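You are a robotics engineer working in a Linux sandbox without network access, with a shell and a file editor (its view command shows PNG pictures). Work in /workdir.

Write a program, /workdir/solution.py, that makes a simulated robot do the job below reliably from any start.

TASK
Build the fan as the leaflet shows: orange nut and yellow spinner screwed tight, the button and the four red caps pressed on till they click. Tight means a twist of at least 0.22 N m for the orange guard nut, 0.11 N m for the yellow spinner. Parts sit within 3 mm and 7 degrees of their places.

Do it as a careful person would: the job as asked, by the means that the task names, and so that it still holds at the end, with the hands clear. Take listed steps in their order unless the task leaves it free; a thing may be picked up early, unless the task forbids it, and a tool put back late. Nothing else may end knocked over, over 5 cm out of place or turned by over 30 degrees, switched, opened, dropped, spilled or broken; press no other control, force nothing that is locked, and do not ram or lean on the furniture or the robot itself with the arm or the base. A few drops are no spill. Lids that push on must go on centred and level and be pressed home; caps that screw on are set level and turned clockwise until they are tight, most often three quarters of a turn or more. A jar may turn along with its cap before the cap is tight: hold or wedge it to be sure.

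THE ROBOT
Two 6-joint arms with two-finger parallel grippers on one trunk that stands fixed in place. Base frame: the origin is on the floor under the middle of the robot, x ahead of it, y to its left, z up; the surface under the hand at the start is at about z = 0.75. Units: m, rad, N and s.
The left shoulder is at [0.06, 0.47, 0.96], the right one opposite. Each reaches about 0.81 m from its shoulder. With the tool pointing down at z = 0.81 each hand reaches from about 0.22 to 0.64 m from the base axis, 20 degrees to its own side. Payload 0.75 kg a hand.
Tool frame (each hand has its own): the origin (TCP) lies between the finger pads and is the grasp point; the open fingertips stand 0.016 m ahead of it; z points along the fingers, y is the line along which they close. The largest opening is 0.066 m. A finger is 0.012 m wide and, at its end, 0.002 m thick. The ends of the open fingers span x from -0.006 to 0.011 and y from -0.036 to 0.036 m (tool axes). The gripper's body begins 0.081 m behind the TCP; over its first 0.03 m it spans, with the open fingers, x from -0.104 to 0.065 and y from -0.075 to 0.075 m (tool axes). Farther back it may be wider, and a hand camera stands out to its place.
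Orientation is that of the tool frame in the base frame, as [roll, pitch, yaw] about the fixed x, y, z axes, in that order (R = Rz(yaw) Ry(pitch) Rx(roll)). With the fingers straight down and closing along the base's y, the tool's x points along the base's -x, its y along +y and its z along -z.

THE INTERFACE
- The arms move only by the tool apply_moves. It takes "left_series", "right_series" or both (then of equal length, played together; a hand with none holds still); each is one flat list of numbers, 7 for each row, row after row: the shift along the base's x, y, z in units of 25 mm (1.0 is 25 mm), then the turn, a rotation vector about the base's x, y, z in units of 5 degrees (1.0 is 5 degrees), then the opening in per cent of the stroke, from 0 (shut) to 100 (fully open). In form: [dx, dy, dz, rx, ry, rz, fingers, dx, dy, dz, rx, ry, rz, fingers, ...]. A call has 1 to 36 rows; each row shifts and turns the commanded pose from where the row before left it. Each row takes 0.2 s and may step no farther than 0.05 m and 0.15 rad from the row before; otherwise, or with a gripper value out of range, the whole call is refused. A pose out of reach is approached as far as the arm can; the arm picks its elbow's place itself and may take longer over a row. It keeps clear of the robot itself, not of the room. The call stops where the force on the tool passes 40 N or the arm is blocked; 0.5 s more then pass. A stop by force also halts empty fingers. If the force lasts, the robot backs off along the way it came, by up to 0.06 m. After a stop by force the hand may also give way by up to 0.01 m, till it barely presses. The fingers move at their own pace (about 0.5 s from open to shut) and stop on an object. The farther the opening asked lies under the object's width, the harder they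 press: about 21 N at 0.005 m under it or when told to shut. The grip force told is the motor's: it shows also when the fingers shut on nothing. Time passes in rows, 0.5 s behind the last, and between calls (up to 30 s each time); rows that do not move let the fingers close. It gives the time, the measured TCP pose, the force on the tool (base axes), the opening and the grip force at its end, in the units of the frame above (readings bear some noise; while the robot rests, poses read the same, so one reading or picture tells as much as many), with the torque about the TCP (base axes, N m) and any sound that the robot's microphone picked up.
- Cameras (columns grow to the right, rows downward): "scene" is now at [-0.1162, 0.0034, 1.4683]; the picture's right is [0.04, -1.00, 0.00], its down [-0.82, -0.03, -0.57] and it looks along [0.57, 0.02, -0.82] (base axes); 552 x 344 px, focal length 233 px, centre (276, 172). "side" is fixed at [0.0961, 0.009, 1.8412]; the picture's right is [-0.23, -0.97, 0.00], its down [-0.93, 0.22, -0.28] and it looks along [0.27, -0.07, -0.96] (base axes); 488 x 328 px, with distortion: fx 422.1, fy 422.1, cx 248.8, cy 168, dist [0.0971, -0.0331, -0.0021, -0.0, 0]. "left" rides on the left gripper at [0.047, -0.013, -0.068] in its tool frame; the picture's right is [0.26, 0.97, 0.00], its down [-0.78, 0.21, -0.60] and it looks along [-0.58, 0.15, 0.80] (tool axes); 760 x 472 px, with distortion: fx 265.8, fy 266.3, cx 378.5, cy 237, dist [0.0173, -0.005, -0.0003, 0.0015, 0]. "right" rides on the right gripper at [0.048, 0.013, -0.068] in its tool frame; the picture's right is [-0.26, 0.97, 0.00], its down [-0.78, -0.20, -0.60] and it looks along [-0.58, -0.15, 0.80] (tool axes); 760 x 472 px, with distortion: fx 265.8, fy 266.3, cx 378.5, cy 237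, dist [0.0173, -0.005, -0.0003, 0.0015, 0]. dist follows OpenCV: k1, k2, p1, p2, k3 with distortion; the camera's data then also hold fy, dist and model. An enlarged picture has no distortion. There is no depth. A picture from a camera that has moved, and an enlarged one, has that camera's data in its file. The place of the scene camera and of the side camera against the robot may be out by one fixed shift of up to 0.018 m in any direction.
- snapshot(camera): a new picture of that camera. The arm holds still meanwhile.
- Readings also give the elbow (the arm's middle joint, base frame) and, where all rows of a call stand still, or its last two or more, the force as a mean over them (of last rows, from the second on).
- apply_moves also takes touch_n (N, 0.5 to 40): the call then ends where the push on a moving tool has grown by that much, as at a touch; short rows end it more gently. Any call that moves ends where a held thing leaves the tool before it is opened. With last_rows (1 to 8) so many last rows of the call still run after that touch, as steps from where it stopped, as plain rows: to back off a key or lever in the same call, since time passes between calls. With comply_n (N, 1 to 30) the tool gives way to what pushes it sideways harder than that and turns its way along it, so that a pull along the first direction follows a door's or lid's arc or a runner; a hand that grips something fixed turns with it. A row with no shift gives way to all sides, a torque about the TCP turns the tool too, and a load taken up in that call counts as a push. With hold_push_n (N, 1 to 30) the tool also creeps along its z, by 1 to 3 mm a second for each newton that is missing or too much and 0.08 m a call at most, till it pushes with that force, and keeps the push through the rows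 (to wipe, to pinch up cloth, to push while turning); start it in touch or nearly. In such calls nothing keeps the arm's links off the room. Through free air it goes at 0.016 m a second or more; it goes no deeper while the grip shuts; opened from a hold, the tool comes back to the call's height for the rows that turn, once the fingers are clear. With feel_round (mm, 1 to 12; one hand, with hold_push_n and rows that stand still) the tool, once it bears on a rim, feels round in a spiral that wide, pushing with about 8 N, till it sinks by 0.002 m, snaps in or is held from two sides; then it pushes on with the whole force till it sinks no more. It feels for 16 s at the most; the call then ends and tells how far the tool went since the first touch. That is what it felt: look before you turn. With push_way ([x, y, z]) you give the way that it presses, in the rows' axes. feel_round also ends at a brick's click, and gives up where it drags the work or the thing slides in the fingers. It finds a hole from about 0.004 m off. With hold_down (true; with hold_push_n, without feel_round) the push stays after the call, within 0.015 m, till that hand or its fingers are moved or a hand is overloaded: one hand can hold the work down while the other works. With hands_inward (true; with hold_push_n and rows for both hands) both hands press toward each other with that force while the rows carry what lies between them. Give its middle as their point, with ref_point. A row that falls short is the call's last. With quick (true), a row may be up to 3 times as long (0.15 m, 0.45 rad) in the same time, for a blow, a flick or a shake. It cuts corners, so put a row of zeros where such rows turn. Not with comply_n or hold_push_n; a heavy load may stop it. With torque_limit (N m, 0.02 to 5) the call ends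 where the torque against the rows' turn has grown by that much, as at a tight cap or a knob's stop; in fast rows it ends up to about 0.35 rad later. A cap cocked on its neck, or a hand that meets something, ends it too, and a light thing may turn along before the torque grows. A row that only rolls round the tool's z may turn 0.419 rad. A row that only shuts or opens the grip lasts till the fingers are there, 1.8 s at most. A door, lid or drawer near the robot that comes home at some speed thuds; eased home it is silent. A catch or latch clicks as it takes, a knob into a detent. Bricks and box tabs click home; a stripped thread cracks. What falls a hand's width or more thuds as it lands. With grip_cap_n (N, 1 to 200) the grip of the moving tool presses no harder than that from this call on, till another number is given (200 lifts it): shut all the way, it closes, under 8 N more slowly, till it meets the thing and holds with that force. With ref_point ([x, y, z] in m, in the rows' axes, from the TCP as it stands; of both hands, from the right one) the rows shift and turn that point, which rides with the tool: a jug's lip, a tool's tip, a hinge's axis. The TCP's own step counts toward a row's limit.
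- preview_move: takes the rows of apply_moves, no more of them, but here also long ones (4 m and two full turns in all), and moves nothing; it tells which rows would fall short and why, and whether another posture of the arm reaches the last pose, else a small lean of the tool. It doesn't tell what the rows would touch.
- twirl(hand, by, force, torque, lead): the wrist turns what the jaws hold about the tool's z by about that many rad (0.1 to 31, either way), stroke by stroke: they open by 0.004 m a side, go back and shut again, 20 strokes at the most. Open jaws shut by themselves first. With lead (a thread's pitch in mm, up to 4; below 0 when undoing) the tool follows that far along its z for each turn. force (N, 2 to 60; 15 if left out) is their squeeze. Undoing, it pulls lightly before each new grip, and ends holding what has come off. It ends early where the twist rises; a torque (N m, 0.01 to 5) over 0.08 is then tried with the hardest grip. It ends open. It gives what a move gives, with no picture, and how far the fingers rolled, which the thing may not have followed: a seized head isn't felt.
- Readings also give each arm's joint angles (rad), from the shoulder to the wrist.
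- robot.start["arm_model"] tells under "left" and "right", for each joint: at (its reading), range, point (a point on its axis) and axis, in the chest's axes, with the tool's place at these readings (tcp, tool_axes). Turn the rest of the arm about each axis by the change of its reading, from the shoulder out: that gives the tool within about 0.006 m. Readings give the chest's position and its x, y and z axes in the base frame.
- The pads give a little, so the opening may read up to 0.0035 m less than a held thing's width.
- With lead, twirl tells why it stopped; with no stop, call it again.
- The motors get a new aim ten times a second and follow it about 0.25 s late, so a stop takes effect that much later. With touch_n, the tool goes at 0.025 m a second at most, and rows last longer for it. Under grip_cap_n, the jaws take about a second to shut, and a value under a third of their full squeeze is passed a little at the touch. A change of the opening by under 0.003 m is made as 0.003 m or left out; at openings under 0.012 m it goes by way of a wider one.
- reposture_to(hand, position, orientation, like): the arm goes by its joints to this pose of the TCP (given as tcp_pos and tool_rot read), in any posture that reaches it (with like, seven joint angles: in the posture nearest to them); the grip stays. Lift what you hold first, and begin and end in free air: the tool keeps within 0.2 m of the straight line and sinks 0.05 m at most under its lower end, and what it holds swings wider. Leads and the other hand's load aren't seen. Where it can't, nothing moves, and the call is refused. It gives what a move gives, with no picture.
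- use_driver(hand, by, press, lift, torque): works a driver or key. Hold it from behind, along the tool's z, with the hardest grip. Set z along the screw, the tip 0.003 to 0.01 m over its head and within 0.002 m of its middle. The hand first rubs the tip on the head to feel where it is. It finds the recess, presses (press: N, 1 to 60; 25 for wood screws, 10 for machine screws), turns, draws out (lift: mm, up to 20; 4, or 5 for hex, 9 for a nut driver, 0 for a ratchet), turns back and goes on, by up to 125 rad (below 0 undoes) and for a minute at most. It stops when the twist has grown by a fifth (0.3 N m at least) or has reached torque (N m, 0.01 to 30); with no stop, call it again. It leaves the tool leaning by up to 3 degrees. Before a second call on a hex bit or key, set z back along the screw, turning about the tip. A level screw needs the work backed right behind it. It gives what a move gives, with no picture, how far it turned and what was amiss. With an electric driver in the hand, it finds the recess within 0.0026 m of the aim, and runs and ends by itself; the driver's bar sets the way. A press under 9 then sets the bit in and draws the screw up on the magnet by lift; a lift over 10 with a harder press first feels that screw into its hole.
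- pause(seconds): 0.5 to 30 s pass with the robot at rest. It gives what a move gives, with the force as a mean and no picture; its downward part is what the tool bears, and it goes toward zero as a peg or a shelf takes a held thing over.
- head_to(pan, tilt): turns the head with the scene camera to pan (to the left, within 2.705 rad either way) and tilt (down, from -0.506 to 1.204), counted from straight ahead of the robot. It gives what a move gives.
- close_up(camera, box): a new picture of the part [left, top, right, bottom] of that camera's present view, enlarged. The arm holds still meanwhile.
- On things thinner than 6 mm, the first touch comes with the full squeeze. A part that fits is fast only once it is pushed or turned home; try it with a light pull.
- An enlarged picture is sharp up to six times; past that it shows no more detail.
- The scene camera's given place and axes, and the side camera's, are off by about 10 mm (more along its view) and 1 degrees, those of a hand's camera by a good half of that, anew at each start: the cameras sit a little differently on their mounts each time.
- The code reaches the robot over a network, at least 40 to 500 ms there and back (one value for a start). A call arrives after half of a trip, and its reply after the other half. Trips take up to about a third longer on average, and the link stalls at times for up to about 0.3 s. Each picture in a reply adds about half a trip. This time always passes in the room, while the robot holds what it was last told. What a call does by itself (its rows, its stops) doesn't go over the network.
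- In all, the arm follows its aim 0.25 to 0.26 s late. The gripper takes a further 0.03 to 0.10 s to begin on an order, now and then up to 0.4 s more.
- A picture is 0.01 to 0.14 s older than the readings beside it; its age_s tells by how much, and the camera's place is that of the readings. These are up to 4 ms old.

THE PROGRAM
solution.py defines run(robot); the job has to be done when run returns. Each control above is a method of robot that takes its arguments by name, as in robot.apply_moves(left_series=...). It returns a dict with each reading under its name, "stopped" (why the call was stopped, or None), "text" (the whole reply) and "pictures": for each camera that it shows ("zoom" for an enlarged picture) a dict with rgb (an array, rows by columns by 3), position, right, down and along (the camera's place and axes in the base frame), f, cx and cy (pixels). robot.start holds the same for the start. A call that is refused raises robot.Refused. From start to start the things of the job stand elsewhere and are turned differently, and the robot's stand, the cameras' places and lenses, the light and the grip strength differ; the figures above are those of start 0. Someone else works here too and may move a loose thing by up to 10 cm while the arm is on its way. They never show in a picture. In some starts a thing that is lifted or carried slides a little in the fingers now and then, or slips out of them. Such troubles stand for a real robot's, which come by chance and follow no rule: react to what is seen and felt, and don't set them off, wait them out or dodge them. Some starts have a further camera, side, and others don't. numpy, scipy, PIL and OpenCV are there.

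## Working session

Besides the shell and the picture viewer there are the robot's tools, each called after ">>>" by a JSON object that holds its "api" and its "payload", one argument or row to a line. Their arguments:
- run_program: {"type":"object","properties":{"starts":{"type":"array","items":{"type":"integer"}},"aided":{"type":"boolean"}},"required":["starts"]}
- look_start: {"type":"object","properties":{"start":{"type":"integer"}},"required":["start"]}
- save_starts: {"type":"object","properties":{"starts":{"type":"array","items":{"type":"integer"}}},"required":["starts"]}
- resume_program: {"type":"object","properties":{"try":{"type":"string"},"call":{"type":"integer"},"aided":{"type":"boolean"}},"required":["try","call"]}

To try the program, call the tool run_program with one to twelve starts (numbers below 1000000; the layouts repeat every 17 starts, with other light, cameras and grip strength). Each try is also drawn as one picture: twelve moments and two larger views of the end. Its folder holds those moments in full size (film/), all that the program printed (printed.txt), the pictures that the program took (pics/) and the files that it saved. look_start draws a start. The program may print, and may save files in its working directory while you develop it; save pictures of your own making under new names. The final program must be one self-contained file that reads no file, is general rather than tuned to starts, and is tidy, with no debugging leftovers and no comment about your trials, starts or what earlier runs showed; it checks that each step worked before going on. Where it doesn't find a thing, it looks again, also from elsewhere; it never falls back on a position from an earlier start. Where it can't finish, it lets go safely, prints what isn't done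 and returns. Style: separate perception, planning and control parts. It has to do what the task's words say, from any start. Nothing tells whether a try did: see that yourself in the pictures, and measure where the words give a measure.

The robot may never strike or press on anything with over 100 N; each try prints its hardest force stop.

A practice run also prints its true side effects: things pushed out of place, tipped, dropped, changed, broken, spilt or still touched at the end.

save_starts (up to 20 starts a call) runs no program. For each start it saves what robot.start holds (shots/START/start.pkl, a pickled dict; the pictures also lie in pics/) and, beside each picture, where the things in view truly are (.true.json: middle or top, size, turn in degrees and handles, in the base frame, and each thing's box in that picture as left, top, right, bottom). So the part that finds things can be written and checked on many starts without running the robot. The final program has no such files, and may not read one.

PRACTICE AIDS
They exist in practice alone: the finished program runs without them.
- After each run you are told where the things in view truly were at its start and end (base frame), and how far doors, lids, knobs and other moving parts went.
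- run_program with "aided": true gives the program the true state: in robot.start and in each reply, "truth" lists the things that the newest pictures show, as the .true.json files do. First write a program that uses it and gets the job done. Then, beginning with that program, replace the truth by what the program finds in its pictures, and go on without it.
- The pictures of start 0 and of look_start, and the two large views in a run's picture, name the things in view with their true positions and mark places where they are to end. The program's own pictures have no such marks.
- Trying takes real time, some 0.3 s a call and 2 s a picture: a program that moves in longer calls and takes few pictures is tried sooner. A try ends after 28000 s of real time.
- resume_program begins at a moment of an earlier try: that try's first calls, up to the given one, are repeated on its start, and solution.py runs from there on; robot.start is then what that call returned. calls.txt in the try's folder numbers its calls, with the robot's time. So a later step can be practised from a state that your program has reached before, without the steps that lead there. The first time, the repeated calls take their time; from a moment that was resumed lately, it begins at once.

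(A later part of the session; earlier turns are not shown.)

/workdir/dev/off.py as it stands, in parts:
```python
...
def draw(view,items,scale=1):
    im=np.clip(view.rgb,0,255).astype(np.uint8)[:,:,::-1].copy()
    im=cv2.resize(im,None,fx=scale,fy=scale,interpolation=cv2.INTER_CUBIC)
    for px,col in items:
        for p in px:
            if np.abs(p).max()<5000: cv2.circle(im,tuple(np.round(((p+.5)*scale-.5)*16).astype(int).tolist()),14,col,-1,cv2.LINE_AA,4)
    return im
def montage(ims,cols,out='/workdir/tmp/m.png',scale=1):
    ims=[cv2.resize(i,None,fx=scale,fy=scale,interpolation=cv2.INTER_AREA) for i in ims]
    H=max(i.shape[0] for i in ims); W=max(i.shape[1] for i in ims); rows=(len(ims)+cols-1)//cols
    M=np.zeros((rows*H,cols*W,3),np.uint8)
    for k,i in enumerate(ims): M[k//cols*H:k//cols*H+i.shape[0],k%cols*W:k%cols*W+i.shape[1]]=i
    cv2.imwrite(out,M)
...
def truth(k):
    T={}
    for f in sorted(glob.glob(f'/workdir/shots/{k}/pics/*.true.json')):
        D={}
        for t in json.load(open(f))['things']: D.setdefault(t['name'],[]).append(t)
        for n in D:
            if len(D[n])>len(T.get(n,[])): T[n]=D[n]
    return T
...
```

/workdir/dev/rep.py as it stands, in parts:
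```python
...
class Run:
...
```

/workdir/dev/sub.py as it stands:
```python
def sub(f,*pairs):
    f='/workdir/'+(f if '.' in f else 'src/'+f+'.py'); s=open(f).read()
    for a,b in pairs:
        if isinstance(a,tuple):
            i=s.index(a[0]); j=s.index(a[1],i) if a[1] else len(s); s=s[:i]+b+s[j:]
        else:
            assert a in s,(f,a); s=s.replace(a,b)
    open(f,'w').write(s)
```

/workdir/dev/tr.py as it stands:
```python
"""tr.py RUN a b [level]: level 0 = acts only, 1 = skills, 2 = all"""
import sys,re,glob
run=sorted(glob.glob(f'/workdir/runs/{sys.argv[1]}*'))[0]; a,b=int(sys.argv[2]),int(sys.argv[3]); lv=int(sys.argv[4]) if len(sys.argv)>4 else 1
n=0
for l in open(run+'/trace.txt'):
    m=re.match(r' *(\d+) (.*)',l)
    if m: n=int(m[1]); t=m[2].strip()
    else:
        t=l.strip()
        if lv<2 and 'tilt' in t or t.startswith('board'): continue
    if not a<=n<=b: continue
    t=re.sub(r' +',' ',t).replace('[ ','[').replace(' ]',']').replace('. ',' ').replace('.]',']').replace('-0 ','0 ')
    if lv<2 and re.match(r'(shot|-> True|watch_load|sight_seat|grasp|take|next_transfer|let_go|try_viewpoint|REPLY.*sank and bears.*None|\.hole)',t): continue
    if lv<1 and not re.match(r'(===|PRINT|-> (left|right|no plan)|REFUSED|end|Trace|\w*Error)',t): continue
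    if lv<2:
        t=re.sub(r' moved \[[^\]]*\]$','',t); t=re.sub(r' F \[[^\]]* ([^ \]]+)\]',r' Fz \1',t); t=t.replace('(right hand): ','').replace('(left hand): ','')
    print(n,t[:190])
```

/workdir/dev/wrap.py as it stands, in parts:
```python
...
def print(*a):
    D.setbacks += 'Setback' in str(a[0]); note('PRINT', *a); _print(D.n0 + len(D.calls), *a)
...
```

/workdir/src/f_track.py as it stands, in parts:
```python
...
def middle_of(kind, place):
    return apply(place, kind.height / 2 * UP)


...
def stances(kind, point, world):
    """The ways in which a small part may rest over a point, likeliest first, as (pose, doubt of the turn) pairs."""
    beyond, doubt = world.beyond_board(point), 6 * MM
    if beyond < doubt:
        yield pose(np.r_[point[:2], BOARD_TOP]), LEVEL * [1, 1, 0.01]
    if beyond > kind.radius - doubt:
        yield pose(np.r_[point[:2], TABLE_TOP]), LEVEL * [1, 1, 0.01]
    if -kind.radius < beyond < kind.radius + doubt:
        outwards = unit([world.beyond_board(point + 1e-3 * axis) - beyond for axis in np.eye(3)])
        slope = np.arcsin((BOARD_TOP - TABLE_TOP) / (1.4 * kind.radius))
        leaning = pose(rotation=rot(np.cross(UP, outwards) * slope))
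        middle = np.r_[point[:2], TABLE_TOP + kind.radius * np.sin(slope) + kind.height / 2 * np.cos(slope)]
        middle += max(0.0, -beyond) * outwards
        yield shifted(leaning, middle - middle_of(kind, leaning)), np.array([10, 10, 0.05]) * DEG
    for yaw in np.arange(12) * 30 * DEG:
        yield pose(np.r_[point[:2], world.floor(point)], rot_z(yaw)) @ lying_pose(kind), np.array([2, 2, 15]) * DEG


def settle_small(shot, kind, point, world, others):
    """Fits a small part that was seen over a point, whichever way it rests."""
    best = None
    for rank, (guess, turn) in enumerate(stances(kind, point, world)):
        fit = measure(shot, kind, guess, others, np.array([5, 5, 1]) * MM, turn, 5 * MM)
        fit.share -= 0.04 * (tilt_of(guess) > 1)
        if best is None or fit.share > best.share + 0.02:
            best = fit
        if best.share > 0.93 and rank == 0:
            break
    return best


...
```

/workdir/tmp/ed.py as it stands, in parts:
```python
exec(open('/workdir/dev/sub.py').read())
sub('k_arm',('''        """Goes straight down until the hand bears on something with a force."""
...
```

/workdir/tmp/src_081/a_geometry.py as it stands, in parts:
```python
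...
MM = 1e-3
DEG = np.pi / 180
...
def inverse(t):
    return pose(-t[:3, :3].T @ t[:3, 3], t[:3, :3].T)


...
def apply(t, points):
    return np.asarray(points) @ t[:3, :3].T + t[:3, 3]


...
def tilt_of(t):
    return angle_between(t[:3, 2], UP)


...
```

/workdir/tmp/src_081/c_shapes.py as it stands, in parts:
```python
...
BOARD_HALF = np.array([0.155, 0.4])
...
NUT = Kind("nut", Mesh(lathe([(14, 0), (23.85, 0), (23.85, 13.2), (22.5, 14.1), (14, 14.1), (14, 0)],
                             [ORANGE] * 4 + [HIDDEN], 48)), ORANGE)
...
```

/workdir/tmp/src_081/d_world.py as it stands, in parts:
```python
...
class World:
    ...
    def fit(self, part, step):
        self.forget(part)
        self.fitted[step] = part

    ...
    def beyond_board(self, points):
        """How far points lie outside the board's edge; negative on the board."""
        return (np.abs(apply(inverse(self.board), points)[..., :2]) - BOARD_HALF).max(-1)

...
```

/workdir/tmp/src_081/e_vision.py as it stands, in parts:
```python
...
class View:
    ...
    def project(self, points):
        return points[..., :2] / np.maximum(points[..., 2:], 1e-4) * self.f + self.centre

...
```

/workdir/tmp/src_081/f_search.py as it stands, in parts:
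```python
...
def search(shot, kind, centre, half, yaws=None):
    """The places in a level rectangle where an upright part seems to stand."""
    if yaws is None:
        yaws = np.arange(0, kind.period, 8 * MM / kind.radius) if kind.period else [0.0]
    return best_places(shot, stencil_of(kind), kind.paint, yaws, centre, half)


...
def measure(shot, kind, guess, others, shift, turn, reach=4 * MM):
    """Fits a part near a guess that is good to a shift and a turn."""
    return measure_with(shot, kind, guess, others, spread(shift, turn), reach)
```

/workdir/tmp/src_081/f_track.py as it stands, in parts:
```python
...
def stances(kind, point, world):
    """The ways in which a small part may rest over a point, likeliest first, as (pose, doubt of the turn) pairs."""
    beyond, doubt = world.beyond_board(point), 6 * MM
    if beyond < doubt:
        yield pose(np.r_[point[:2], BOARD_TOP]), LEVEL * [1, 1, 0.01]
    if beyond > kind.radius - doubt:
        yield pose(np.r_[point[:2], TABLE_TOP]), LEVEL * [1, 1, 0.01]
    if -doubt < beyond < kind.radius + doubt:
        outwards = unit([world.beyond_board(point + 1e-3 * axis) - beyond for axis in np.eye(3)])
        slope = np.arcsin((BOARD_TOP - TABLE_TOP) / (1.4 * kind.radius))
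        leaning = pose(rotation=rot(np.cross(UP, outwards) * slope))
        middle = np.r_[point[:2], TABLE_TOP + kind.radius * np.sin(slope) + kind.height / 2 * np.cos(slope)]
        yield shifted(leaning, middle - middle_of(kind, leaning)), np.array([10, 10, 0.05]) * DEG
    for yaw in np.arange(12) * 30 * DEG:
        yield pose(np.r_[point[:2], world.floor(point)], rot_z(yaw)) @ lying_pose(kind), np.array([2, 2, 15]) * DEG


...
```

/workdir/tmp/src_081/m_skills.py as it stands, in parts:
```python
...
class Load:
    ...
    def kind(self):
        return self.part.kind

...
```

```bash
cd /workdir && cat dev/off.py | head -20; cat > tmp/t101.py <<'E'
exec(open('/workdir/dev/rep.py').read())
r=Run('081_start101')
for c in (63,71,79):
    j,shot=r.shot(c); w=j.world
    w.loose=[p for p in w.loose if p.kind is not NUT]
    for score,place in search(shot,NUT,w.board[:3,3],BOARD_HALF+[0.07,0.14])[:1]:
        print(c,'score',round(score,2),place[:3,3]*1e3,'beyond',w.beyond_board(place[:3,3])*1e3)
        f=settle_small(shot,NUT,place[:3,3],w,w.parts); print('   ',round(f.share,2),middle_of(NUT,f.place)*1e3,tilt_of(f.place)/DEG)
E
python tmp/t101.py
```

```text
import re,sys,pickle,glob,json,os,time
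for f in sorted(glob.glob('/workdir/src/[a-z]_*.py')):
    exec(compile(open(f).read(),f,'exec'))
np.set_printoptions(precision=3,suppress=True,linewidth=200)
def draw(view,items,scale=1):
    im=np.clip(view.rgb,0,255).astype(np.uint8)[:,:,::-1].copy()
    im=cv2.resize(im,None,fx=scale,fy=scale,interpolation=cv2.INTER_CUBIC)
    for px,col in items:
        for p in px:
            if np.abs(p).max()<5000: cv2.circle(im,tuple(np.round(((p+.5)*scale-.5)*16).astype(int).tolist()),14,col,-1,cv2.LINE_AA,4)
    return im
def montage(ims,cols,out='/workdir/tmp/m.png',scale=1):
    ims=[cv2.resize(i,None,fx=scale,fy=scale,interpolation=cv2.INTER_AREA) for i in ims]
    H=max(i.shape[0] for i in ims); W=max(i.shape[1] for i in ims); rows=(len(ims)+cols-1)//cols
    M=np.zeros((rows*H,cols*W,3),np.uint8)
    for k,i in enumerate(ims): M[k//cols*H:k//cols*H+i.shape[0],k%cols*W:k%cols*W+i.shape[1]]=i
    cv2.imwrite(out,M)
def load_views(run,gains):
    st,log=pickle.load(open(run+'/log.pkl','rb')); out=[]; last=st; 
    for n,k,r in log:
63 score 0.82 [ 597.5 -135.   757. ] beyond 2.50000000000003
    0.84 [ 592.448 -135.315  775.356] 75.0656932535434
71 score 0.82 [ 597.5 -135.   757. ] beyond -2.4999999999999742
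    0.83 [ 588.089 -134.581  778.454] 104.18330027269316
79 score 0.83 [ 597.5 -135.   757. ] beyond -2.4999999999999742
    0.83 [ 588.05  -134.619  778.5  ] 103.63638750582157
```

```bash
cd /workdir && cat >> tmp/t101.py <<'E'
        for g,turn in list(stances(NUT,place[:3,3],w))[:4]:
            f=measure(shot,NUT,g,w.parts,np.array([5,5,1])*MM,turn,5*MM); print('      ',middle_of(NUT,g)*1e3,round(tilt_of(g)/DEG),'->',round(f.share,2),f.count,middle_of(NUT,f.place)*1e3,round(tilt_of(f.place)/DEG))
    print([t for t in r.truth(c) if 'nut' in t['name']])
j,shot=r.shot(63)
v=[v for v in shot.views[1:] if v.sees(apply(inverse(shot.camera),np.array([[.607,-.137,.765]]))).all()] if hasattr(shot.views[0],'sees') else shot.views[1:]
ims=[]
for v in shot.views[1:]:
    p=v.project(apply(inverse(shot.camera),np.array([[.607,-.137,.765]])))[0]
    if 30<p[0]<v.size[0]-30 and 20<p[1]<v.size[1]-20:
        im=draw(v,[],1); x,y=int(p[0]),int(p[1]); ims.append(cv2.resize(im[max(0,y-45):y+45,max(0,x-60):x+60],None,fx=5,fy=5,interpolation=cv2.INTER_CUBIC))
montage(ims,2)
E
python tmp/t101.py
```

```text
63 score 0.82 [ 597.5 -135.   757. ] beyond 2.50000000000003
    0.84 [ 592.448 -135.315  775.356] 75.0656932535434
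       [ 597.5  -135.    764.05] 0 -> 0.43 68 [ 600.286 -136.975  764.162] 0
       [ 597.5   -135.     761.893] 12 -> 0.8 99 [ 604.372 -137.274  761.804] 21
       [ 597.5  -135.    773.85] 90 -> 0.88 115 [ 592.448 -135.315  775.356] 75
       [ 597.5  -135.    773.85] 90 -> 0.86 113 [ 592.426 -135.319  775.336] 75
[{'name': 'orange guard nut', 'centre': [0.607, -0.137, 0.763], 'size': [0.048, 0.048, 0.014], 'yaw': 80.0, 'tilt': 15, 'foot_top_z': [0.749, 0.777]}]
71 score 0.82 [ 597.5 -135.   757. ] beyond -2.4999999999999742
    0.83 [ 588.089 -134.581  778.454] 104.18330027269316
       [ 597.5  -135.    764.05] 0 -> 0.49 78 [ 600.078 -137.039  764.172] 0
       [ 600.    -135.     761.893] 12 -> 0.8 99 [ 604.344 -137.169  761.622] 21
       [ 597.5  -135.    780.85] 90 -> 0.84 114 [ 585.811 -134.037  781.751] 76
       [ 597.5  -135.    780.85] 90 -> 0.39 60 [ 590.99  -134.118  780.381] 90
[{'name': 'orange guard nut', 'centre': [0.607, -0.137, 0.763], 'size': [0.048, 0.048, 0.014], 'yaw': 80.0, 'tilt': 15, 'foot_top_z': [0.749, 0.777]}]
79 score 0.83 [ 597.5 -135.   757. ] beyond -2.4999999999999742
    0.83 [ 588.05  -134.619  778.5  ] 103.63638750582157
       [ 597.5  -135.    764.05] 0 -> 0.49 78 [ 599.236 -136.788  764.178] 0
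       [ 600.    -135.     761.893] 12 -> 0.8 98 [ 604.401 -137.216  761.667] 21
       [ 597.5  -135.    780.85] 90 -> 0.85 116 [ 585.715 -134.036  781.8  ] 76
       [ 597.5  -135.    780.85] 90 -> 0.43 65 [ 590.728 -134.043  780.39 ] 90
[{'name': 'orange guard nut', 'centre': [0.607, -0.137, 0.763], 'size': [0.048, 0.048, 0.014], 'yaw': 80.0, 'tilt': 15, 'foot_top_z': [0.749, 0.777]}]
```

View /workdir/tmp/m.png

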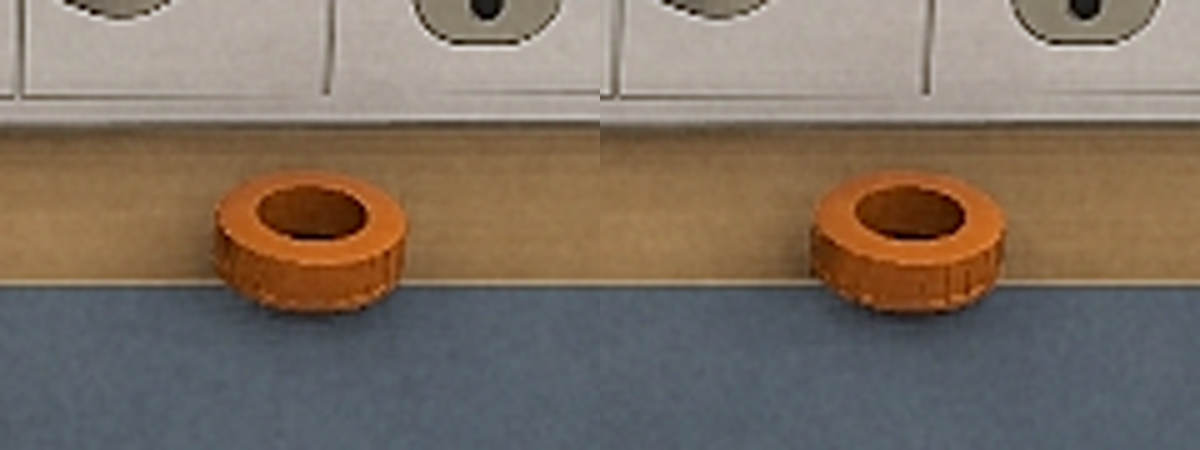

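```bash
cd /workdir && python - <<'E'
exec(open('/workdir/dev/sub.py').read())
sub('f_track',
("""    if -kind.radius < beyond < kind.radius + doubt:
""","""    if -doubt < beyond < kind.radius + doubt:
"""),
("""        middle += max(0.0, -beyond) * outwards
""",""),
("""        fit.share -= 0.04 * (tilt_of(guess) > 1)
""","""        if tilt_of(guess) > 1:      # the flatter a part is, the less likely it is to lie on its side
            fit.share -= 0.08 * kind.radius / kind.height
"""))
E
python tmp/t101.py | grep -v "^       \|^\["; python dev/tr.py 081_start98 590 700 1 | cut -c1-200
```

```text
63 score 0.82 [ 597.5 -135.   757. ] beyond 2.50000000000003
    0.8 [ 604.372 -137.274  761.804] 20.756559092307384
71 score 0.82 [ 597.5 -135.   757. ] beyond -2.4999999999999742
    0.8 [ 604.244 -137.13   761.72 ] 20.632749117062804
79 score 0.83 [ 597.5 -135.   757. ] beyond -2.4999999999999742
    0.8 [ 604.298 -137.191  761.764] 20.602518753065088
591 shut 25.8
596 shut 25.5
601 shut 25.5
601 tighten right spinner 0.1097
621 === act 17 cpu 161 wall 1392
621 height_on_seat spinner
623  0.98/365 rear guard [371.3 -18.4 851.5] tilt 0.1 yaw -115.3 err [0.3 0.5 -1.1] tilt 0 yaw 64.0
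623  0.75/208 spinner [371.6 -18.9 901.1] tilt 1.7 yaw -118.5 err [0.7 0.8 -1.4] tilt 0
623 -> -0.0004
623 === act 18 cpu 161 wall 1393
623 plan_station
623 -> [371.2 -18.2 756.5] (6s)
623 -> right front guard [521.2 -143.8 756.7] tilt 0.1 yaw 11.1 err [38.3 -2.9 -0.3] tilt 0 yaw 114.0 tilt 8 cost 0.9 step 5 (6s)
625  0.06/26 front guard [519.8 -143.2 757.5] tilt 2.3 yaw 10.7 err [36.9 -1.1 0.5] tilt 0 yaw 114.0
625 PRINT Setback: the front guard is not where it was.
625 recover
625 === act 19 cpu 168 wall 1405
625 survey
630  1.00/38 cap [366 -184.8 757.3] tilt 0.4 yaw 0.0 err [1 1.2 0.3] tilt 0
630  1.00/40 cap [334 -269.7 750.4] tilt 0.2 yaw 0.0 err [1 1.2 0.4] tilt 0
630  0.98/63 cap [562.2 286.7 757.4] tilt 0.7 yaw 1.4 err [-3.9 3.6 0.4] tilt 0
630  1.00/38 cap [410.8 -198.3 757] tilt 0.4 yaw -60.9 err [1.8 1.6 -0] tilt 0
630  0.76/642 rear guard [370.4 -18.1 852.2] tilt 0.1 yaw -115.2 err [-0.6 0.9 -0.4] tilt 0 yaw 64.0
630  0.10/54 front guard [494.1 -207.9 757.5] tilt 3.6 yaw 23.7 err [9.6 -66.1 0.5] tilt 0 yaw 114.0
630  0.08/57 front guard [613.5 102.7 757.4] tilt 1.7 yaw 23.3 err [130.8 244.5 0.4] tilt 0 yaw 114.0
630  0.10/70 front guard [644.1 -106.7 757.5] tilt 1.1 yaw 84.9 err [161.6 34.5 0.5] tilt 0 yaw 114.0
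632  0.57/223 front guard [484.3 -137.6 756.9] tilt 0.3 yaw 24.0 err [1.2 3.5 -0.1] tilt 0 yaw 114.0
632  0.07/28 rear guard [483 -134.8 755.5] tilt 5.9 yaw 25.7 err [111 -118.5 -97.2] tilt 0 yaw 64.0
632 ->
632 -> right front guard [484.3 -137.6 756.9] tilt 0.3 yaw 24.0 err [1.2 3.5 -0.1] tilt 0 yaw 114.0 tilt 15 cost 1.0 step 5
634  0.59/249 front guard [483.6 -138.2 756.8] tilt 0.3 yaw 24.1 err [0.8 2.7 -0.2] tilt 0 yaw 114.0
634  0.59/249 front guard [483.6 -138.2 756.8] tilt 0.3 yaw 24.1 err [0.8 2.7 -0.2] tilt 0 yaw 114.0
640 creep left 0.1 miss [0.3 -0.2 -0.2] turn [-0.3 0 -0.1] Fz 3.3
641 shut 38.4
644  0.65/201 front guard [483.7 -139 846.2] tilt 0.1 yaw 24.1 err [1.7 2 -0.8] tilt 0 yaw 114.0
644  0.65/200 front guard [483.7 -139 846.2] tilt 0.1 yaw 24.1 err [1.7 2 -0.8] tilt 0 yaw 114.0
644  0.65/202 front guard [483.7 -139 846.2] tilt 0.1 yaw 24.1 err [1.7 2 -0.8] tilt 0 yaw 114.0
644  0.65/200 front guard [483.7 -139 846.2] tilt 0.1 yaw 24.1 err [1.7 2 -0.8] tilt 0 yaw 114.0
644 -> held [17.2 0.4 61.1] [-15.3 -0.3 -55.2] o 38.4
644 bring_home front guard
644 PRINT Setback: the right hand finds no free way.
644 recover
647 === act 20 cpu 170 wall 1429
647 put_back
647 set_down [540 -300 757] [-0.1 0.4 63.3]
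650  0.13/44 front guard [534.8 -299.7 789.8] tilt 9.0 yaw -103.9 err [10.2 3.5 -6.5] tilt 25 yaw -14.0
650  0.34/116 front guard [521 -301 796.8] tilt 24.6 yaw -100.2 err [3.7 2.8 -1.7] tilt 25 yaw -14.0
650  0.12/38 front guard [535.7 -299.8 788.1] tilt 9.3 yaw -103.9 err [11.2 3.4 -8.2] tilt 25 yaw -14.0
650  0.14/44 front guard [540.2 -299.5 786] tilt 5.6 yaw -104.2 err [13.8 4 -10.1] tilt 25 yaw -14.0
651 push 2 7.2 {} moved [-0.1 -0.1 -10 0.3 -0.3 -0.1] Fz 5.2 []
655 PRINT Setback: the front guard does not show in the hand.
655 recover
655 === act 21 cpu 171 wall 1445
655 survey
660  1.00/37 cap [366 -184.8 757.3] tilt 0.4 yaw 0.0 err [1 1.1 0.3] tilt 0
660  1.00/39 cap [334.1 -269.8 750.4] tilt 0.4 yaw 0.0 err [1 1.2 0.4] tilt 0
660  0.98/62 cap [562.1 286.7 757.3] tilt 0.6 yaw 1.4 err [-3.9 3.6 0.3] tilt 0
660  1.00/37 cap [409.3 -200.1 756.3] tilt 0.5 yaw -60.9 err [2.3 0.8 -0.7] tilt 0
660  0.85/702 rear guard [370.4 -18.1 852.2] tilt 0.0 yaw -115.2 err [-0.6 0.8 -0.4] tilt 0 yaw 64.0
660  0.57/306 front guard [520.5 -308.3 754.9] tilt 2.4 yaw 78.9 err [1.5 2.5 0.8] tilt 3 yaw -12.0
660  0.24/139 rear guard [493.9 -297.9 747.8] tilt 3.1 yaw 78.5 err [124.1 -279.7 -104.8] tilt 0 yaw 64.0
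660  0.05/30 rear guard [522 -307.9 758.7] tilt 3.0 yaw 77.3 err [149.6 -289.2 -93.9] tilt 0 yaw 64.0
660 ->
660 -> right front guard [520.5 -308.3 754.9] tilt 2.4 yaw 78.9 err [1.5 2.5 0.8] tilt 3 yaw -12.0 tilt 8 cost 0.9 step 5
662  0.63/260 front guard [521.2 -307.9 753.2] tilt 2.7 yaw 78.9 err [2.3 2.8 -0.8] tilt 3 yaw -12.0
662  0.63/260 front guard [521.2 -307.9 753.2] tilt 2.7 yaw 78.9 err [2.3 2.8 -0.8] tilt 3 yaw -12.0
669 creep left -1.4 miss [0.8 0.7 1.5] turn [0.1 -0.4 -0.1] Fz 1.8
670 shut 38.6
673  0.70/229 front guard [523.5 -308.4 798.3] tilt 2.8 yaw 78.5 err [2.3 3.2 -0.7] tilt 3 yaw -12.0
673  0.71/230 front guard [523.5 -308.4 798.3] tilt 2.8 yaw 78.5 err [2.3 3.2 -0.7] tilt 3 yaw -12.0
673  0.71/230 front guard [523.5 -308.4 798.3] tilt 2.8 yaw 78.5 err [2.3 3.2 -0.7] tilt 3 yaw -12.0
673  0.24/78 front guard [521.5 -307.5 793.5] tilt 6.3 yaw 78.5 err [2.3 3 -5.7] tilt 3 yaw -12.0
673 -> held [10.6 0.5 60.5] [-7.8 -0.5 -56.8] o 38.6
673 bring_home front guard
675  0.59/192 front guard [369.4 -18.3 951.6] tilt 0.4 yaw 151.7 err [-0.8 0.6 -0.4] tilt 0 yaw 61.0
675  0.73/238 front guard [369.4 -18.3 951.6] tilt 0.4 yaw 151.7 err [-0.8 0.6 -0.4] tilt 0 yaw 61.0
675  0.73/238 front guard [369.4 -18.3 951.6] tilt 0.4 yaw 151.7 err [-0.8 0.6 -0.4] tilt 0 yaw 61.0
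675  0.74/239 front guard [369.4 -18.3 951.6] tilt 0.4 yaw 151.7 err [-0.8 0.6 -0.4] tilt 0 yaw 61.0
675 -> held [11 0.2 65.8] [-7.6 -0.1 -56.8] o 38.4
675 ->
675  0.63/159 rear guard [370.8 -18.1 851.6] tilt 0.1 yaw -115.3 err [-0.2 0.9 -1] tilt 0 yaw 64.0
675  0.52/131 rear guard [370.8 -18.1 851.6] tilt 0.1 yaw -116.8 err [-0.1 0.9 -1] tilt 0 yaw 64.0
676 insert front guard [0 0 0]
681 creep left 0.3 miss [-0.7 0.8 -0.3] turn [-0.5 0.3 0.2] Fz 3
682  0.71/213 front guard [371.7 -19.2 919.2] tilt 0.8 yaw 154.5 err [-0.5 1.4 0.2] tilt 1 yaw 64.0
682  0.71/213 front guard [371.7 -19.2 919.2] tilt 0.8 yaw 154.5 err [-0.5 1.4 0.2] tilt 1 yaw 64.0
682  0.71/213 front guard [371.7 -19.2 919.2] tilt 0.8 yaw 154.5 err [-0.5 1.4 0.2] tilt 1 yaw 64.0
682  0.27/76 front guard [369.9 -21.6 911.2] tilt 6.1 yaw 156.0 err [0 1.5 -8] tilt 1 yaw 64.0
682 -> held [11 0.1 65.8] [-7.5 -0.1 -56.8] o 38.4
682 ->
690 creep left 0.3 miss [0.2 0 -0.3] turn [-0.9 0.3 0.2] Fz 2
691 push 4.0 0.4 {'feel_round': 4.0} moved [1.2 4.9 -14.8 1.5 -1 2.3] Fz 8 ['[0.0011, 0.0047, 0.0001]']
696 === act 22 cpu 173 wall 1516
696 height_on_seat front guard
697  0.48/103 rear guard [369.7 -18.5 851.2] tilt 0.4 yaw -114.0 err [-0.1 1.7 -1.4] tilt 0 yaw 66.0
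697  0.75/183 front guard [370.4 -18.4 894] tilt 0.1 yaw -113.9 err [-0.5 1.6 0] tilt 0 yaw 66.0
697  0.59/148 front guard [370.9 -17.2 893.2] tilt 1.1 yaw -113.7 err [-0.2 2.3 -0.8] tilt 0 yaw 66.0
697  0.76/186 front guard [370.4 -18.4 894] tilt 0.1 yaw -113.9 err [-0.5 1.6 0] tilt 0 yaw 66.0
697 -> 0.0007
697 === act 23 cpu 174 wall 1517
697 -> right cap [334 -269.8 750.3] tilt 0.1 yaw 0.0 err [1 1.2 0.3] tilt 0 tilt -8 cost 0.2 step 6
700 .s 1.00/252 cap [334.6 -270.1 750.8] tilt 0.3 yaw -0.0 err [1.5 0.9 0.8] tilt 0
```

```bash
cd /workdir && cat src/h_room.py; sed -n 1,116p src/d_kin.py
```

```text
# ======================================================================================
# Planning: room for the hand, and routes
# ======================================================================================

AMPLE = 25 * MM             # more room than this is of no further use
GRAZE = 1 * MM              # how far the shapes' margins allow a thing to reach into the hand
FOREARM_RADIUS = 45 * MM
# A finger's sections from the palm to the tip: z, least and greatest x, and thickness.
FINGER_SECTIONS = np.array([(-81, -24, 26, 52), (-38, -21, 24, 46), (-24, -16, 16.4, 19.7), (16, -3, 9.5, 2.5)]) * MM
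# The low and high corners of the camera and of the gripper's body, with y folded to its size.
HAND_BOXES = np.array([[(26, 0, -90), (72, 38, -52)], [(-104, 0, -200), (65, 75, -81)]]) * MM
HAND_CLOUD = np.vstack([cloud_of(finger_mesh(50 * MM), spacing=10 * MM)] + [
    np.stack(np.meshgrid(*np.linspace([low[0], -high[1], low[2]], high, 8).T), -1).reshape(-1, 3)
    for low, high in HAND_BOXES])


def surroundings(board):
    """Points on what stands around the board: the leaflet and the tub behind it, the furniture beside the table."""
    rise, y = np.meshgrid(np.arange(0, 0.28, 0.02), np.arange(-0.6, 0.6, 0.02))
    behind = np.stack([BOARD_HALF[0] + 0.03 + 0.5 * rise, y, rise], -1).reshape(-1, 3)
    rise, x = np.meshgrid(np.arange(0, 0.13, 0.02), np.arange(-0.1, 0.3, 0.02))
    beside = np.stack([x, np.full_like(x, BOARD_HALF[1] + 0.18), rise], -1).reshape(-1, 3)
    return apply(board, np.vstack([behind, beside, beside * [1, -1, 1]]))


class Obstacles:
    """Everything that a hand has to keep clear of."""

    def __init__(self, world, walls=True):
        self.world = world
        self.tree = cKDTree(np.vstack([world.cloud()] + [surroundings(world.board)] * walls))
        self.high = self.tree.data[self.tree.data[:, 2] > BOARD_TOP + 0.07][::3]

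    def hand_room(self, tool, opening, cloud=None):
        """The least distance from the hand to a thing; negative if that reaches into the hand."""
        to_tool = inverse(tool)
        x, y, z = to_tool[:3, :3] @ (self.tree.data if cloud is None else cloud).T + to_tool[:3, 3:]
        depth, back, front, thickness = FINGER_SECTIONS.T
        y = np.abs(y)
        by_body = (z < HAND_BOXES[0, 1, 2] + AMPLE) & (y < 0.1) & (np.abs(x) < 0.13)
        by_fingers = (z < depth[-1] + AMPLE) & (y < 0.11) & (np.abs(x) < 0.05)
        body = np.array([x[by_body], y[by_body], z[by_body]])
        x, y, z = x[by_fingers], y[by_fingers] - opening / 2, z[by_fingers]
        fingers = [np.maximum(np.interp(z, depth, back) - x, x - np.interp(z, depth, front)),
                   np.maximum(-y, y - np.interp(z, depth, thickness)), z - depth[-1]]
        outside = np.hstack([fingers] + [np.maximum(low - body, body - high) for low, high in HAND_BOXES[..., None]])
        return float(np.sqrt((np.maximum(outside, 0) ** 2).sum(0).min(initial=AMPLE ** 2)) or outside.max(0).min())

    def floor_room(self, tool, opening):
        """How high the fingertips, or with a margin the rest of the hand, are above the board or the table."""
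        depth, back, front, _ = FINGER_SECTIONS[-1]
        tips = [(x, y, depth) for x in (back, front) for y in (-opening / 2, opening / 2)]
        corners = [(x, y, high[2]) for low, high in HAND_BOXES for x in (low[0], high[0]) for y in (-high[1], high[1])]
        points = apply(tool, tips + corners)
        return float((points[:, 2] - self.world.floor(points) - np.repeat([0, 5 * MM], [4, 8])).min())

    def forearm_room(self, chain, tool):
        elbow, wrist = chain.joints(chain.solve(tool))
        points, bone = self.high - elbow, wrist - elbow
        aside = points - np.outer(np.clip(points @ bone / (bone @ bone), 0, 1), bone)
        return float(np.linalg.norm(aside, axis=1).min(initial=np.inf) - FOREARM_RADIUS)

    def room(self, chain, tool, opening, load=None):
        """The least room for an arm and for a load, given as points in the tool frame."""
        rooms = [max(self.hand_room(tool, opening), 0), self.floor_room(tool, opening), self.forearm_room(chain, tool),
                 deck_room(tool) + 5 * MM]
        if load is not None:
            points = apply(tool, load)
            rooms += [self.tree.query(points, distance_upper_bound=AMPLE)[0].min(), points[:, 2].min() - BOARD_TOP]
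        return min(rooms)

    def crowding(self, tool, opening, chain=None):
        """A cost for a hand that works at a pose; high where it may graze a thing, infinite where it does not fit."""
        if self.floor_room(tool, opening) < 0.5 * MM or chain and self.forearm_room(chain, tool) < 10 * MM:
            return np.inf
        room = self.hand_room(tool, opening)
        if room > -GRAZE and tool[2, 3] < BOARD_TOP + 0.07:     # the way down may lead past something that overhangs
            above = min(self.hand_room(lifted(tool, height), opening, self.high) for height in (0.035, 0.07, 0.11))
            room = min(room, above / 2 - 3 * MM)
        return 3 * shortfall(room, 7 * MM) ** 2 + 8 * shortfall(room + GRAZE, 2.5 * MM) if room > -GRAZE else np.inf


def rows_for(chain, start, end, speed):
    """How many rows a move between joint angles needs at a speed, 1 being the briskest."""
    step, turn = difference(chain.forward(end), chain.forward(start)), np.abs(end - start)
    return int(np.ceil(max(length(step[:3]) / 0.03, turn[:3].max() / 0.06, turn[3:].max() / 0.1,
                           length(step[3:]) / 0.11, 1e-3) / speed))


def line(chain, start, target, speed):
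    """Joint angles along a straight line from joint angles to a pose."""
    tool = chain.forward(start)
    step, count = difference(target, tool), rows_for(chain, start, chain.solve(target), speed)
    return [chain.solve(nudged(tool, step * k / count)) for k in range(1, count + 1)]


def arc(chain, start, target, speed):
    """Joint angles that change evenly from joint angles to those of a pose, gently at both ends."""
    end = chain.solve(target)
    count = rows_for(chain, start, end, speed) + 1
    while True:
        shares = np.interp(np.arange(count + 1), [0, 1, max(count - 1, 1), count], [0, 0.5, count - 1.4, count - 0.9])
        path = start + np.outer(shares / shares[-1], end - start)
        poses = [chain.forward(q) for q in path]
        steps = np.array([difference(a, b) for a, b in zip(poses, poses[1:])])
        if np.linalg.norm(steps[:, 3:], axis=1).max() < 0.125 and np.linalg.norm(steps[:, :3], axis=1).max() < 0.036:
            return list(path[1:])
        count += 2


def plan_route(chain, start, target, obstacles, opening, load=None, speed=1.0):
    """Joint angles from joint angles to a pose, over whatever is in the way; None if there is no way."""
    ends = [chain.forward(start), target]
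    end_rooms = [obstacles.room(chain, end, opening, load) - 2 * MM for end in ends]

    def clear(angles, margin):
        tool = chain.forward(angles)
        near_ends = [room + 20 * (margin - 6 * MM) * length((tool - end)[:3, 3]) for room, end in zip(end_rooms, ends)]
        return obstacles.room(chain, tool, opening, load) >= min(margin, *near_ends)

    heights = np.arange(min(end[2, 3] for end in ends), 1.16, 0.025)
    for margin, height in itertools.product((20 * MM, 12 * MM, 6 * MM), heights):
        first, last = (chain.drawn_in(lifted(end, height - end[2, 3])) if end[2, 3] < height else None for end in ends)
        path = [start]
        if first is not None:
            path += line(chain, start, first, 0.7 * speed)
            path += path[-1:]
        path += arc(chain, path[-1], target if last is None else last, speed)
        if last is not None:
            path += path[-1:] + line(chain, path[-1], target, 0.7 * speed)
        if all(clear(b, margin) and clear((a + b) / 2, margin) for a, b in zip(path, path[1:])):
            return path[1:]
    return None
# ======================================================================================
# Kinematics
# ======================================================================================

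DOWN = np.diag([-1.0, 1.0, -1.0])
DECK_EDGE = np.array([0.151, 0.813])        # x and z of the front edge of the deck on which the arms stand
# Balls around the hand that the robot keeps off its deck: x, y and z in the tool frame, and the radius.
HAND_BALLS = np.array([(0, 35, 16, 40), (0, -35, 16, 40), (0, 70, -70, 38), (0, -70, -70, 38), (60, 0, -70, 36),
                       (-80, 0, -100, 57), (0, 0, -170, 66)]) * MM


def facing(yaw, tilt=0.0):
    """A tool rotation: fingers down and leaning by tilt towards the heading yaw, closing across it."""
    return rot_z(yaw) @ rot_y(-tilt) @ DOWN


def deck_room(tools):
    """How far the hand keeps from the deck at a tool pose, or at each of an array of them."""
    centres = tools[..., ::2, :3] @ HAND_BALLS[:, :3].T + tools[..., ::2, 3:]
    return (np.linalg.norm(np.maximum(centres - DECK_EDGE[:, None], 0), axis=-2) - HAND_BALLS[:, 3]).min(-1)


class Chain:
    """One arm: waist, shoulder, elbow and a three-axis wrist. With all joints at zero it points up."""
    MOVING = [0, 1, 3, 4, 5, 6]

    def __init__(self, start, side):
        model = start["arm_model"][side]
        chest = pose(start["chest position"], np.array(start["chest axes"]).T)
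        _, self.shoulder, elbow, _, wrist, _ = apply(chest, np.array(model["point"])[self.MOVING])
        self.errors = np.zeros(6)       # true less read joint angles
        self.failed = []                # tool poses that the arm has failed to get to or to work in
        self.limits = np.array(model["range"])[self.MOVING]
        self.upper, self.fore = length(elbow - self.shoulder), length(wrist - elbow)
        self.hand = length(apply(chest, model["tcp"]) - wrist)
        out = level(heading(wrist - self.shoulder))
        self.crank = np.arctan2((elbow - self.shoulder) @ out, elbow[2] - self.shoulder[2]) - model["at"][1]
        self.first_tool = chest @ pose(model["tcp"], Rotation.from_matrix(np.array(model["tool_axes"]).T).as_matrix())
        axes = np.array(model["axis"])[self.MOVING] @ chest[:3, :3].T
        self.signs = np.sign(np.sum(axes * self.jacobian(self.solve(self.first_tool))[3:].T, 1))

    def joints(self, q):
        """The places of the elbow and the wrist, for joint angles or for an array of sets of them."""
        waist = rot_z(q[..., 0])
        elbow = self.shoulder + self.upper * (waist @ rot_y(q[..., 1] + self.crank))[..., 2]
        return elbow, elbow + self.fore * (waist @ rot_y(q[..., 1] + q[..., 2]))[..., 2]

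    def forward(self, q):
        forearm = rot_z(q[..., 0]) @ rot_y(q[..., 1] + q[..., 2])
        rotation = forearm @ rot_z(q[..., 3]) @ rot_y(q[..., 4]) @ rot_z(q[..., 5])
        return pose(self.joints(q)[1] + self.hand * rotation[..., 2], rotation)

    def jacobian(self, q, point=np.zeros(3)):
        """How each joint shifts a point that rides with the tool, and turns the tool."""
        elbow, wrist = self.joints(q)
        tool, forearm = self.forward(q), rot_z(q[0]) @ rot_y(q[1] + q[2]) @ rot_z(q[3])
        across = level(q[0] + np.pi / 2)
        axes = np.array([UP, across, across, forearm[:, 2], forearm[:, 1], tool[:3, 2]])
        levers = apply(tool, point) - np.array([self.shoulder, self.shoulder, elbow, wrist, wrist, wrist])
        return np.vstack([np.cross(axes, levers).T, axes.T])

    def lever(self, q):
        """How far out from the shoulder the arm's weight hangs."""
        return (np.mean(self.joints(q), 0) - self.shoulder) @ level(q[0])

    def sag(self, q):
        """How far each joint's aim lies from it under the arm's weight."""
        return np.array([0, -58 * self.lever(q), -11, 0, 0, 0]) * 1e-3

    def slack(self, q):
        """How far friction lets each joint trail its aim."""
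        return np.array([4.5, 3 + 30 * abs(self.lever(q)), 6, 3.5, 3, 5]) * 1e-3

    def to_wrist(self, tools):
        return tools[..., :3, 3] - self.hand * tools[..., :3, 2] - self.shoulder

    def spare(self, tools):
        """How much farther the arm could stretch than a tool pose, or each of an array of them, asks."""
        return self.upper + self.fore - np.linalg.norm(self.to_wrist(tools), axis=-1)

    def solve(self, tools):
        """The joint angles for tool poses, elbow up; a pose out of reach gives the stretched arm."""
        x, y, z = np.moveaxis(self.to_wrist(tools), -1, 0)
        waist = np.arctan2(y, x)
        bend = np.arccos(np.clip((x * x + y * y + z * z - self.upper ** 2 - self.fore ** 2)
                                 / (2 * self.upper * self.fore), -1, 1))
        lean = (np.arctan2(np.hypot(x, y), z)
                - np.arctan2(self.fore * np.sin(bend), self.upper + self.fore * np.cos(bend)))
        cw, sw, cp, sp = np.cos(waist), np.sin(waist), np.cos(lean + bend), np.sin(lean + bend)
        forearm = np.stack([cw * cp, sw * cp, -sp, -sw, cw, 0 * cw, cw * sp, sw * sp, cp], -1)
        w = forearm.reshape(*waist.shape, 3, 3) @ tools[..., :3, :3]
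        return np.stack([waist, lean - self.crank, bend + self.crank, np.arctan2(w[..., 1, 2], w[..., 0, 2]),
                         np.arccos(np.clip(w[..., 2, 2], -1, 1)), np.arctan2(w[..., 2, 1], -w[..., 2, 0])], -1)

    def strain(self, tools):
        """A cost for tool poses that grows towards the arm's limits and is infinite beyond them."""
        q, spare, room = self.solve(tools) - self.errors, self.spare(tools), np.array(deck_room(tools))
        near = (room > 0) & (room < 60 * MM) & (spare > 0)
        room[near] = deck_room(self.forward(q[near]))       # the robot goes by its readings
        play = np.minimum(q - self.limits[:, 0], self.limits[:, 1] - q).min(-1)
        within = (play > 0.05) & (spare > 8 * MM) & (room > 12 * MM) & (q[..., 4] > 0.3) & (np.abs(q[..., 3]) < 2.4)
        cost = (1.5 * shortfall(spare, 40 * MM) ** 2 + 2 * shortfall(play, 0.25) ** 2 + shortfall(room, 30 * MM)
                + 4 * shortfall(q[..., 4], 0.8) ** 2 + 0.35 * q[..., 3] ** 2 + 0.03 * q[..., 5] ** 2)
        for failed in self.failed:
            cost = cost + 10 * shortfall(np.linalg.norm((tools - failed) * [0.1, 0.1, 0.1, 1], axis=(-2, -1)), 70 * MM)
        return np.where(within, cost, np.inf)

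    def confined(self, q):
        """Joint angles, kept within the joints' ranges."""
        return np.clip(q - self.errors, self.limits[:, 0] + 0.04, self.limits[:, 1] - 0.04) + self.errors

    def drawn_in(self, tool, spare=12 * MM):
        """A tool pose, brought towards the shoulder as far as the reach asks."""
        while self.spare(tool) < spare and length(self.to_wrist(tool)[:2]) > 0.1:
            tool = shifted(tool, -3 * MM * level(heading(self.to_wrist(tool))))
        return tool
```

```bash
cd /workdir && python dev/tr.py 081_start106 715 800 1 | cut -c1-160 | head -90; grep -c "no free way" runs/0[6-8]*/printed.txt | grep -v ":0"
```

```text
721 creep left -0.1 miss [0.3 0.1 0.1] turn [-0.6 0.6 -0.2] Fz 1.3
722 push 4.0 0.4 {'feel_round': 4.0} moved [-1.1 -4 -7.8 0.7 -1.7 -3.9] Fz -0.8 ['[-0.0016, -0.0041, -0.0064]']
723 -> False
726 insert front guard [0 0 0]
735 creep left -7.9 miss [-0.8 2.7 7.9] turn [0.4 -0.1 0.4] Fz -1.7
736  0.25/82 front guard [376.4 79.2 910.9] tilt 2.7 yaw 19.4 err [6.9 6.4 0.8] tilt 6 yaw 109.0
736  0.28/80 front guard [377.8 79.3 907.2] tilt 8.0 yaw 15.5 err [9.4 8.9 -3.1] tilt 6 yaw 109.0
736  0.23/68 front guard [375.3 77.9 905.7] tilt 3.1 yaw 17.1 err [5.7 5.4 -4.4] tilt 6 yaw 109.0
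736  0.21/67 front guard [372.5 74.4 904.9] tilt 0.6 yaw 20.0 err [2.2 0.5 -5.1] tilt 6 yaw 109.0
736 PRINT Setback: the front guard does not show in the hand.
736 recover
739 === act 21 cpu 220 wall 1738
739 put_back
739 set_down [550 -140 757] [-2.1 -2.1 64.2]
741  0.22/75 front guard [553.7 -154.3 799.9] tilt 17.7 yaw 38.6 err [4.9 5.2 -0.4] tilt 21 yaw 131.0
741  0.30/108 front guard [553.3 -154 798.8] tilt 23.0 yaw 36.4 err [5 7.9 -2.4] tilt 21 yaw 131.0
741  0.22/74 front guard [554.2 -156.3 795.9] tilt 19.3 yaw 36.2 err [5.3 4 -4.7] tilt 21 yaw 131.0
741  0.25/85 front guard [555.1 -155.2 796] tilt 21.2 yaw 36.8 err [6.3 5.9 -4.9] tilt 21 yaw 131.0
742 push 2 7.2 {} moved [-0.3 -3.1 -10.5 0.5 0.1 0] Fz 4.1 []
746 PRINT Setback: the front guard does not show in the hand.
746 recover
746 === act 22 cpu 221 wall 1753
746 survey
751  1.00/70 cap [329.4 -140.5 757.2] tilt 1.0 yaw -0.0 err [5.3 4.3 0.2] tilt 0
751  1.00/41 cap [354.8 -317.9 750.3] tilt 0.1 yaw -0.0 err [4.7 5.1 0.3] tilt 0
751  1.00/41 cap [331.6 -217.4 757.8] tilt 0.8 yaw -90.4 err [4.6 4.5 0.8] tilt 0
751  1.00/65 cap [508.5 221.2 758.4] tilt 0.6 yaw 15.0 err [3.5 4.2 1.4] tilt 0
751  0.81/713 rear guard [365.2 79.1 850.4] tilt 0.3 yaw -68.3 err [5.1 4 -2.2] tilt 0 yaw 112.0
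751  0.60/568 front guard [554 -159.2 754.8] tilt 0.1 yaw 38.6 err [6.9 4.7 -2.2] tilt 0 yaw 128.0
751  0.05/54 rear guard [552.1 -160.3 756.5] tilt 3.3 yaw 42.7 err [190.8 -234.4 -96.1] tilt 0 yaw 112.0
751 ->
751 plan_station
751 -> [365.6 79.3 755.4] (8s)
751 -> right front guard [554 -159.2 754.8] tilt 0.1 yaw 38.6 err [6.9 4.7 -2.2] tilt 0 yaw 128.0 tilt 28 cost 1.8 step 5 (8s)
753  0.56/208 front guard [551.7 -159.7 757.3] tilt 0.2 yaw 38.6 err [4.8 4.2 0.3] tilt 0 yaw 128.0
753  0.56/208 front guard [551.7 -159.7 757.3] tilt 0.2 yaw 38.6 err [4.8 4.2 0.3] tilt 0 yaw 128.0
759 creep left 0.6 miss [0.5 0.2 -0.4] turn [0.3 -0.2 -0.3] Fz 2.4
760 shut 38.7
763  0.67/216 front guard [550.9 -158.8 802.3] tilt 0.7 yaw 38.6 err [5.2 4 -0.7] tilt 0 yaw 128.0
763  0.66/214 front guard [550.9 -158.8 802.3] tilt 0.7 yaw 38.6 err [5.2 4 -0.7] tilt 0 yaw 128.0
763  0.66/214 front guard [550.9 -158.8 802.2] tilt 0.7 yaw 38.6 err [5.2 4 -0.8] tilt 0 yaw 128.0
763  0.11/40 front guard [545.3 -158.6 794.8] tilt 10.1 yaw 39.1 err [-5.6 4.7 -8.6] tilt 0 yaw 128.0
763 -> held [28.2 0.3 58.5] [-27 -0.2 -50.5] o 38.7
763 bring_home front guard
765  0.61/196 front guard [366 77.9 955.6] tilt 0.2 yaw 111.7 err [5.9 3.9 -0.4] tilt 0 yaw -158.0
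765  0.62/197 front guard [366 77.9 955.6] tilt 0.2 yaw 111.7 err [5.9 3.9 -0.4] tilt 0 yaw -158.0
765  0.62/197 front guard [366 77.9 955.6] tilt 0.2 yaw 111.7 err [5.9 3.9 -0.4] tilt 0 yaw -158.0
765  0.11/38 front guard [366.5 76.9 949.6] tilt 6.3 yaw 114.6 err [5.2 0.1 -6.6] tilt 0 yaw -158.0
765 -> held [28.3 0.3 58.4] [-27 -0.3 -50.5] o 38.7
765 ->
765  0.72/223 rear guard [365.2 79.3 852.1] tilt 0.4 yaw -68.3 err [5.3 4.2 -0.5] tilt 0 yaw 112.0
766 insert front guard [0 0 0]
775 creep left 0.4 miss [1 -0.5 -0.4] turn [-0.3 0.4 -0.2] Fz 0.8
776  0.62/189 front guard [364.9 80.4 918.7] tilt 0.5 yaw 111.9 err [5.9 4.1 -0.3] tilt 1 yaw -158.0
776  0.62/189 front guard [364.9 80.4 918.7] tilt 0.5 yaw 111.9 err [5.9 4.1 -0.3] tilt 1 yaw -158.0
776  0.62/189 front guard [364.9 80.4 918.7] tilt 0.5 yaw 111.9 err [5.9 4.1 -0.3] tilt 1 yaw -158.0
776  0.12/39 front guard [362.8 76.3 911.1] tilt 10.1 yaw 111.9 err [1.8 -4.2 -8.3] tilt 1 yaw -158.0
776 -> held [28.3 0.3 58.5] [-27 -0.3 -50.5] o 38.7
776 ->
782 creep left -0.7 miss [0 0.7 0.7] turn [-0.4 0.5 -0] Fz 1.2
783 push 4.0 0.4 {'feel_round': 4.0} moved [-6.7 -4.2 -14.4 3.9 -0.8 4.6] Fz 7.4 ['[-0.0047, -0.0022, -0.0011]']
788 === act 23 cpu 231 wall 1821
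788 height_on_seat front guard
789  0.26/49 rear guard [365.2 79 852.3] tilt 0.7 yaw -68.0 err [10.2 5.7 -0.3] tilt 0 yaw 115.0
789  0.45/82 rear guard [360 76.6 851.7] tilt 0.7 yaw -65.2 err [5.3 3.4 -0.9] tilt 0 yaw 115.0
789  0.41/73 rear guard [360.1 76.9 851.7] tilt 1.0 yaw -65.0 err [5.4 3.5 -1] tilt 0 yaw 115.0
789  0.58/128 front guard [360.8 76.7 894] tilt 0.4 yaw -65.4 err [5 3.7 0] tilt 0 yaw -155.0
789  0.30/77 front guard [356.8 75.7 895.7] tilt 3.3 yaw -62.8 err [2.3 2.2 1.6] tilt 0 yaw -155.0
789  0.67/145 front guard [360.8 76.7 894] tilt 0.4 yaw -65.4 err [5 3.7 0] tilt 0 yaw -155.0
789 -> 0.0003
789 === act 24 cpu 232 wall 1823
789 -> left cap [508.9 221.8 759.1] tilt 0.4 yaw 15.0 err [3.9 4.7 2.1] tilt 0 tilt 8 cost 0.6 step 6
793 .s 0.98/242 cap [509.3 221.4 758.4] tilt 0.8 yaw 0.0 err [4.3 4.3 1.4] tilt 0
799 creep left 0.2 miss [0.8 0.7 -0.2] turn [-0.1 0 -0.1] Fz 2.1
800 shut 15.0
runs/060_start13/printed.txt:1
runs/069_start67/printed.txt:1
runs/069_start70/printed.txt:1
runs/072_start81/printed.txt:1
runs/081_start98/printed.txt:1
```

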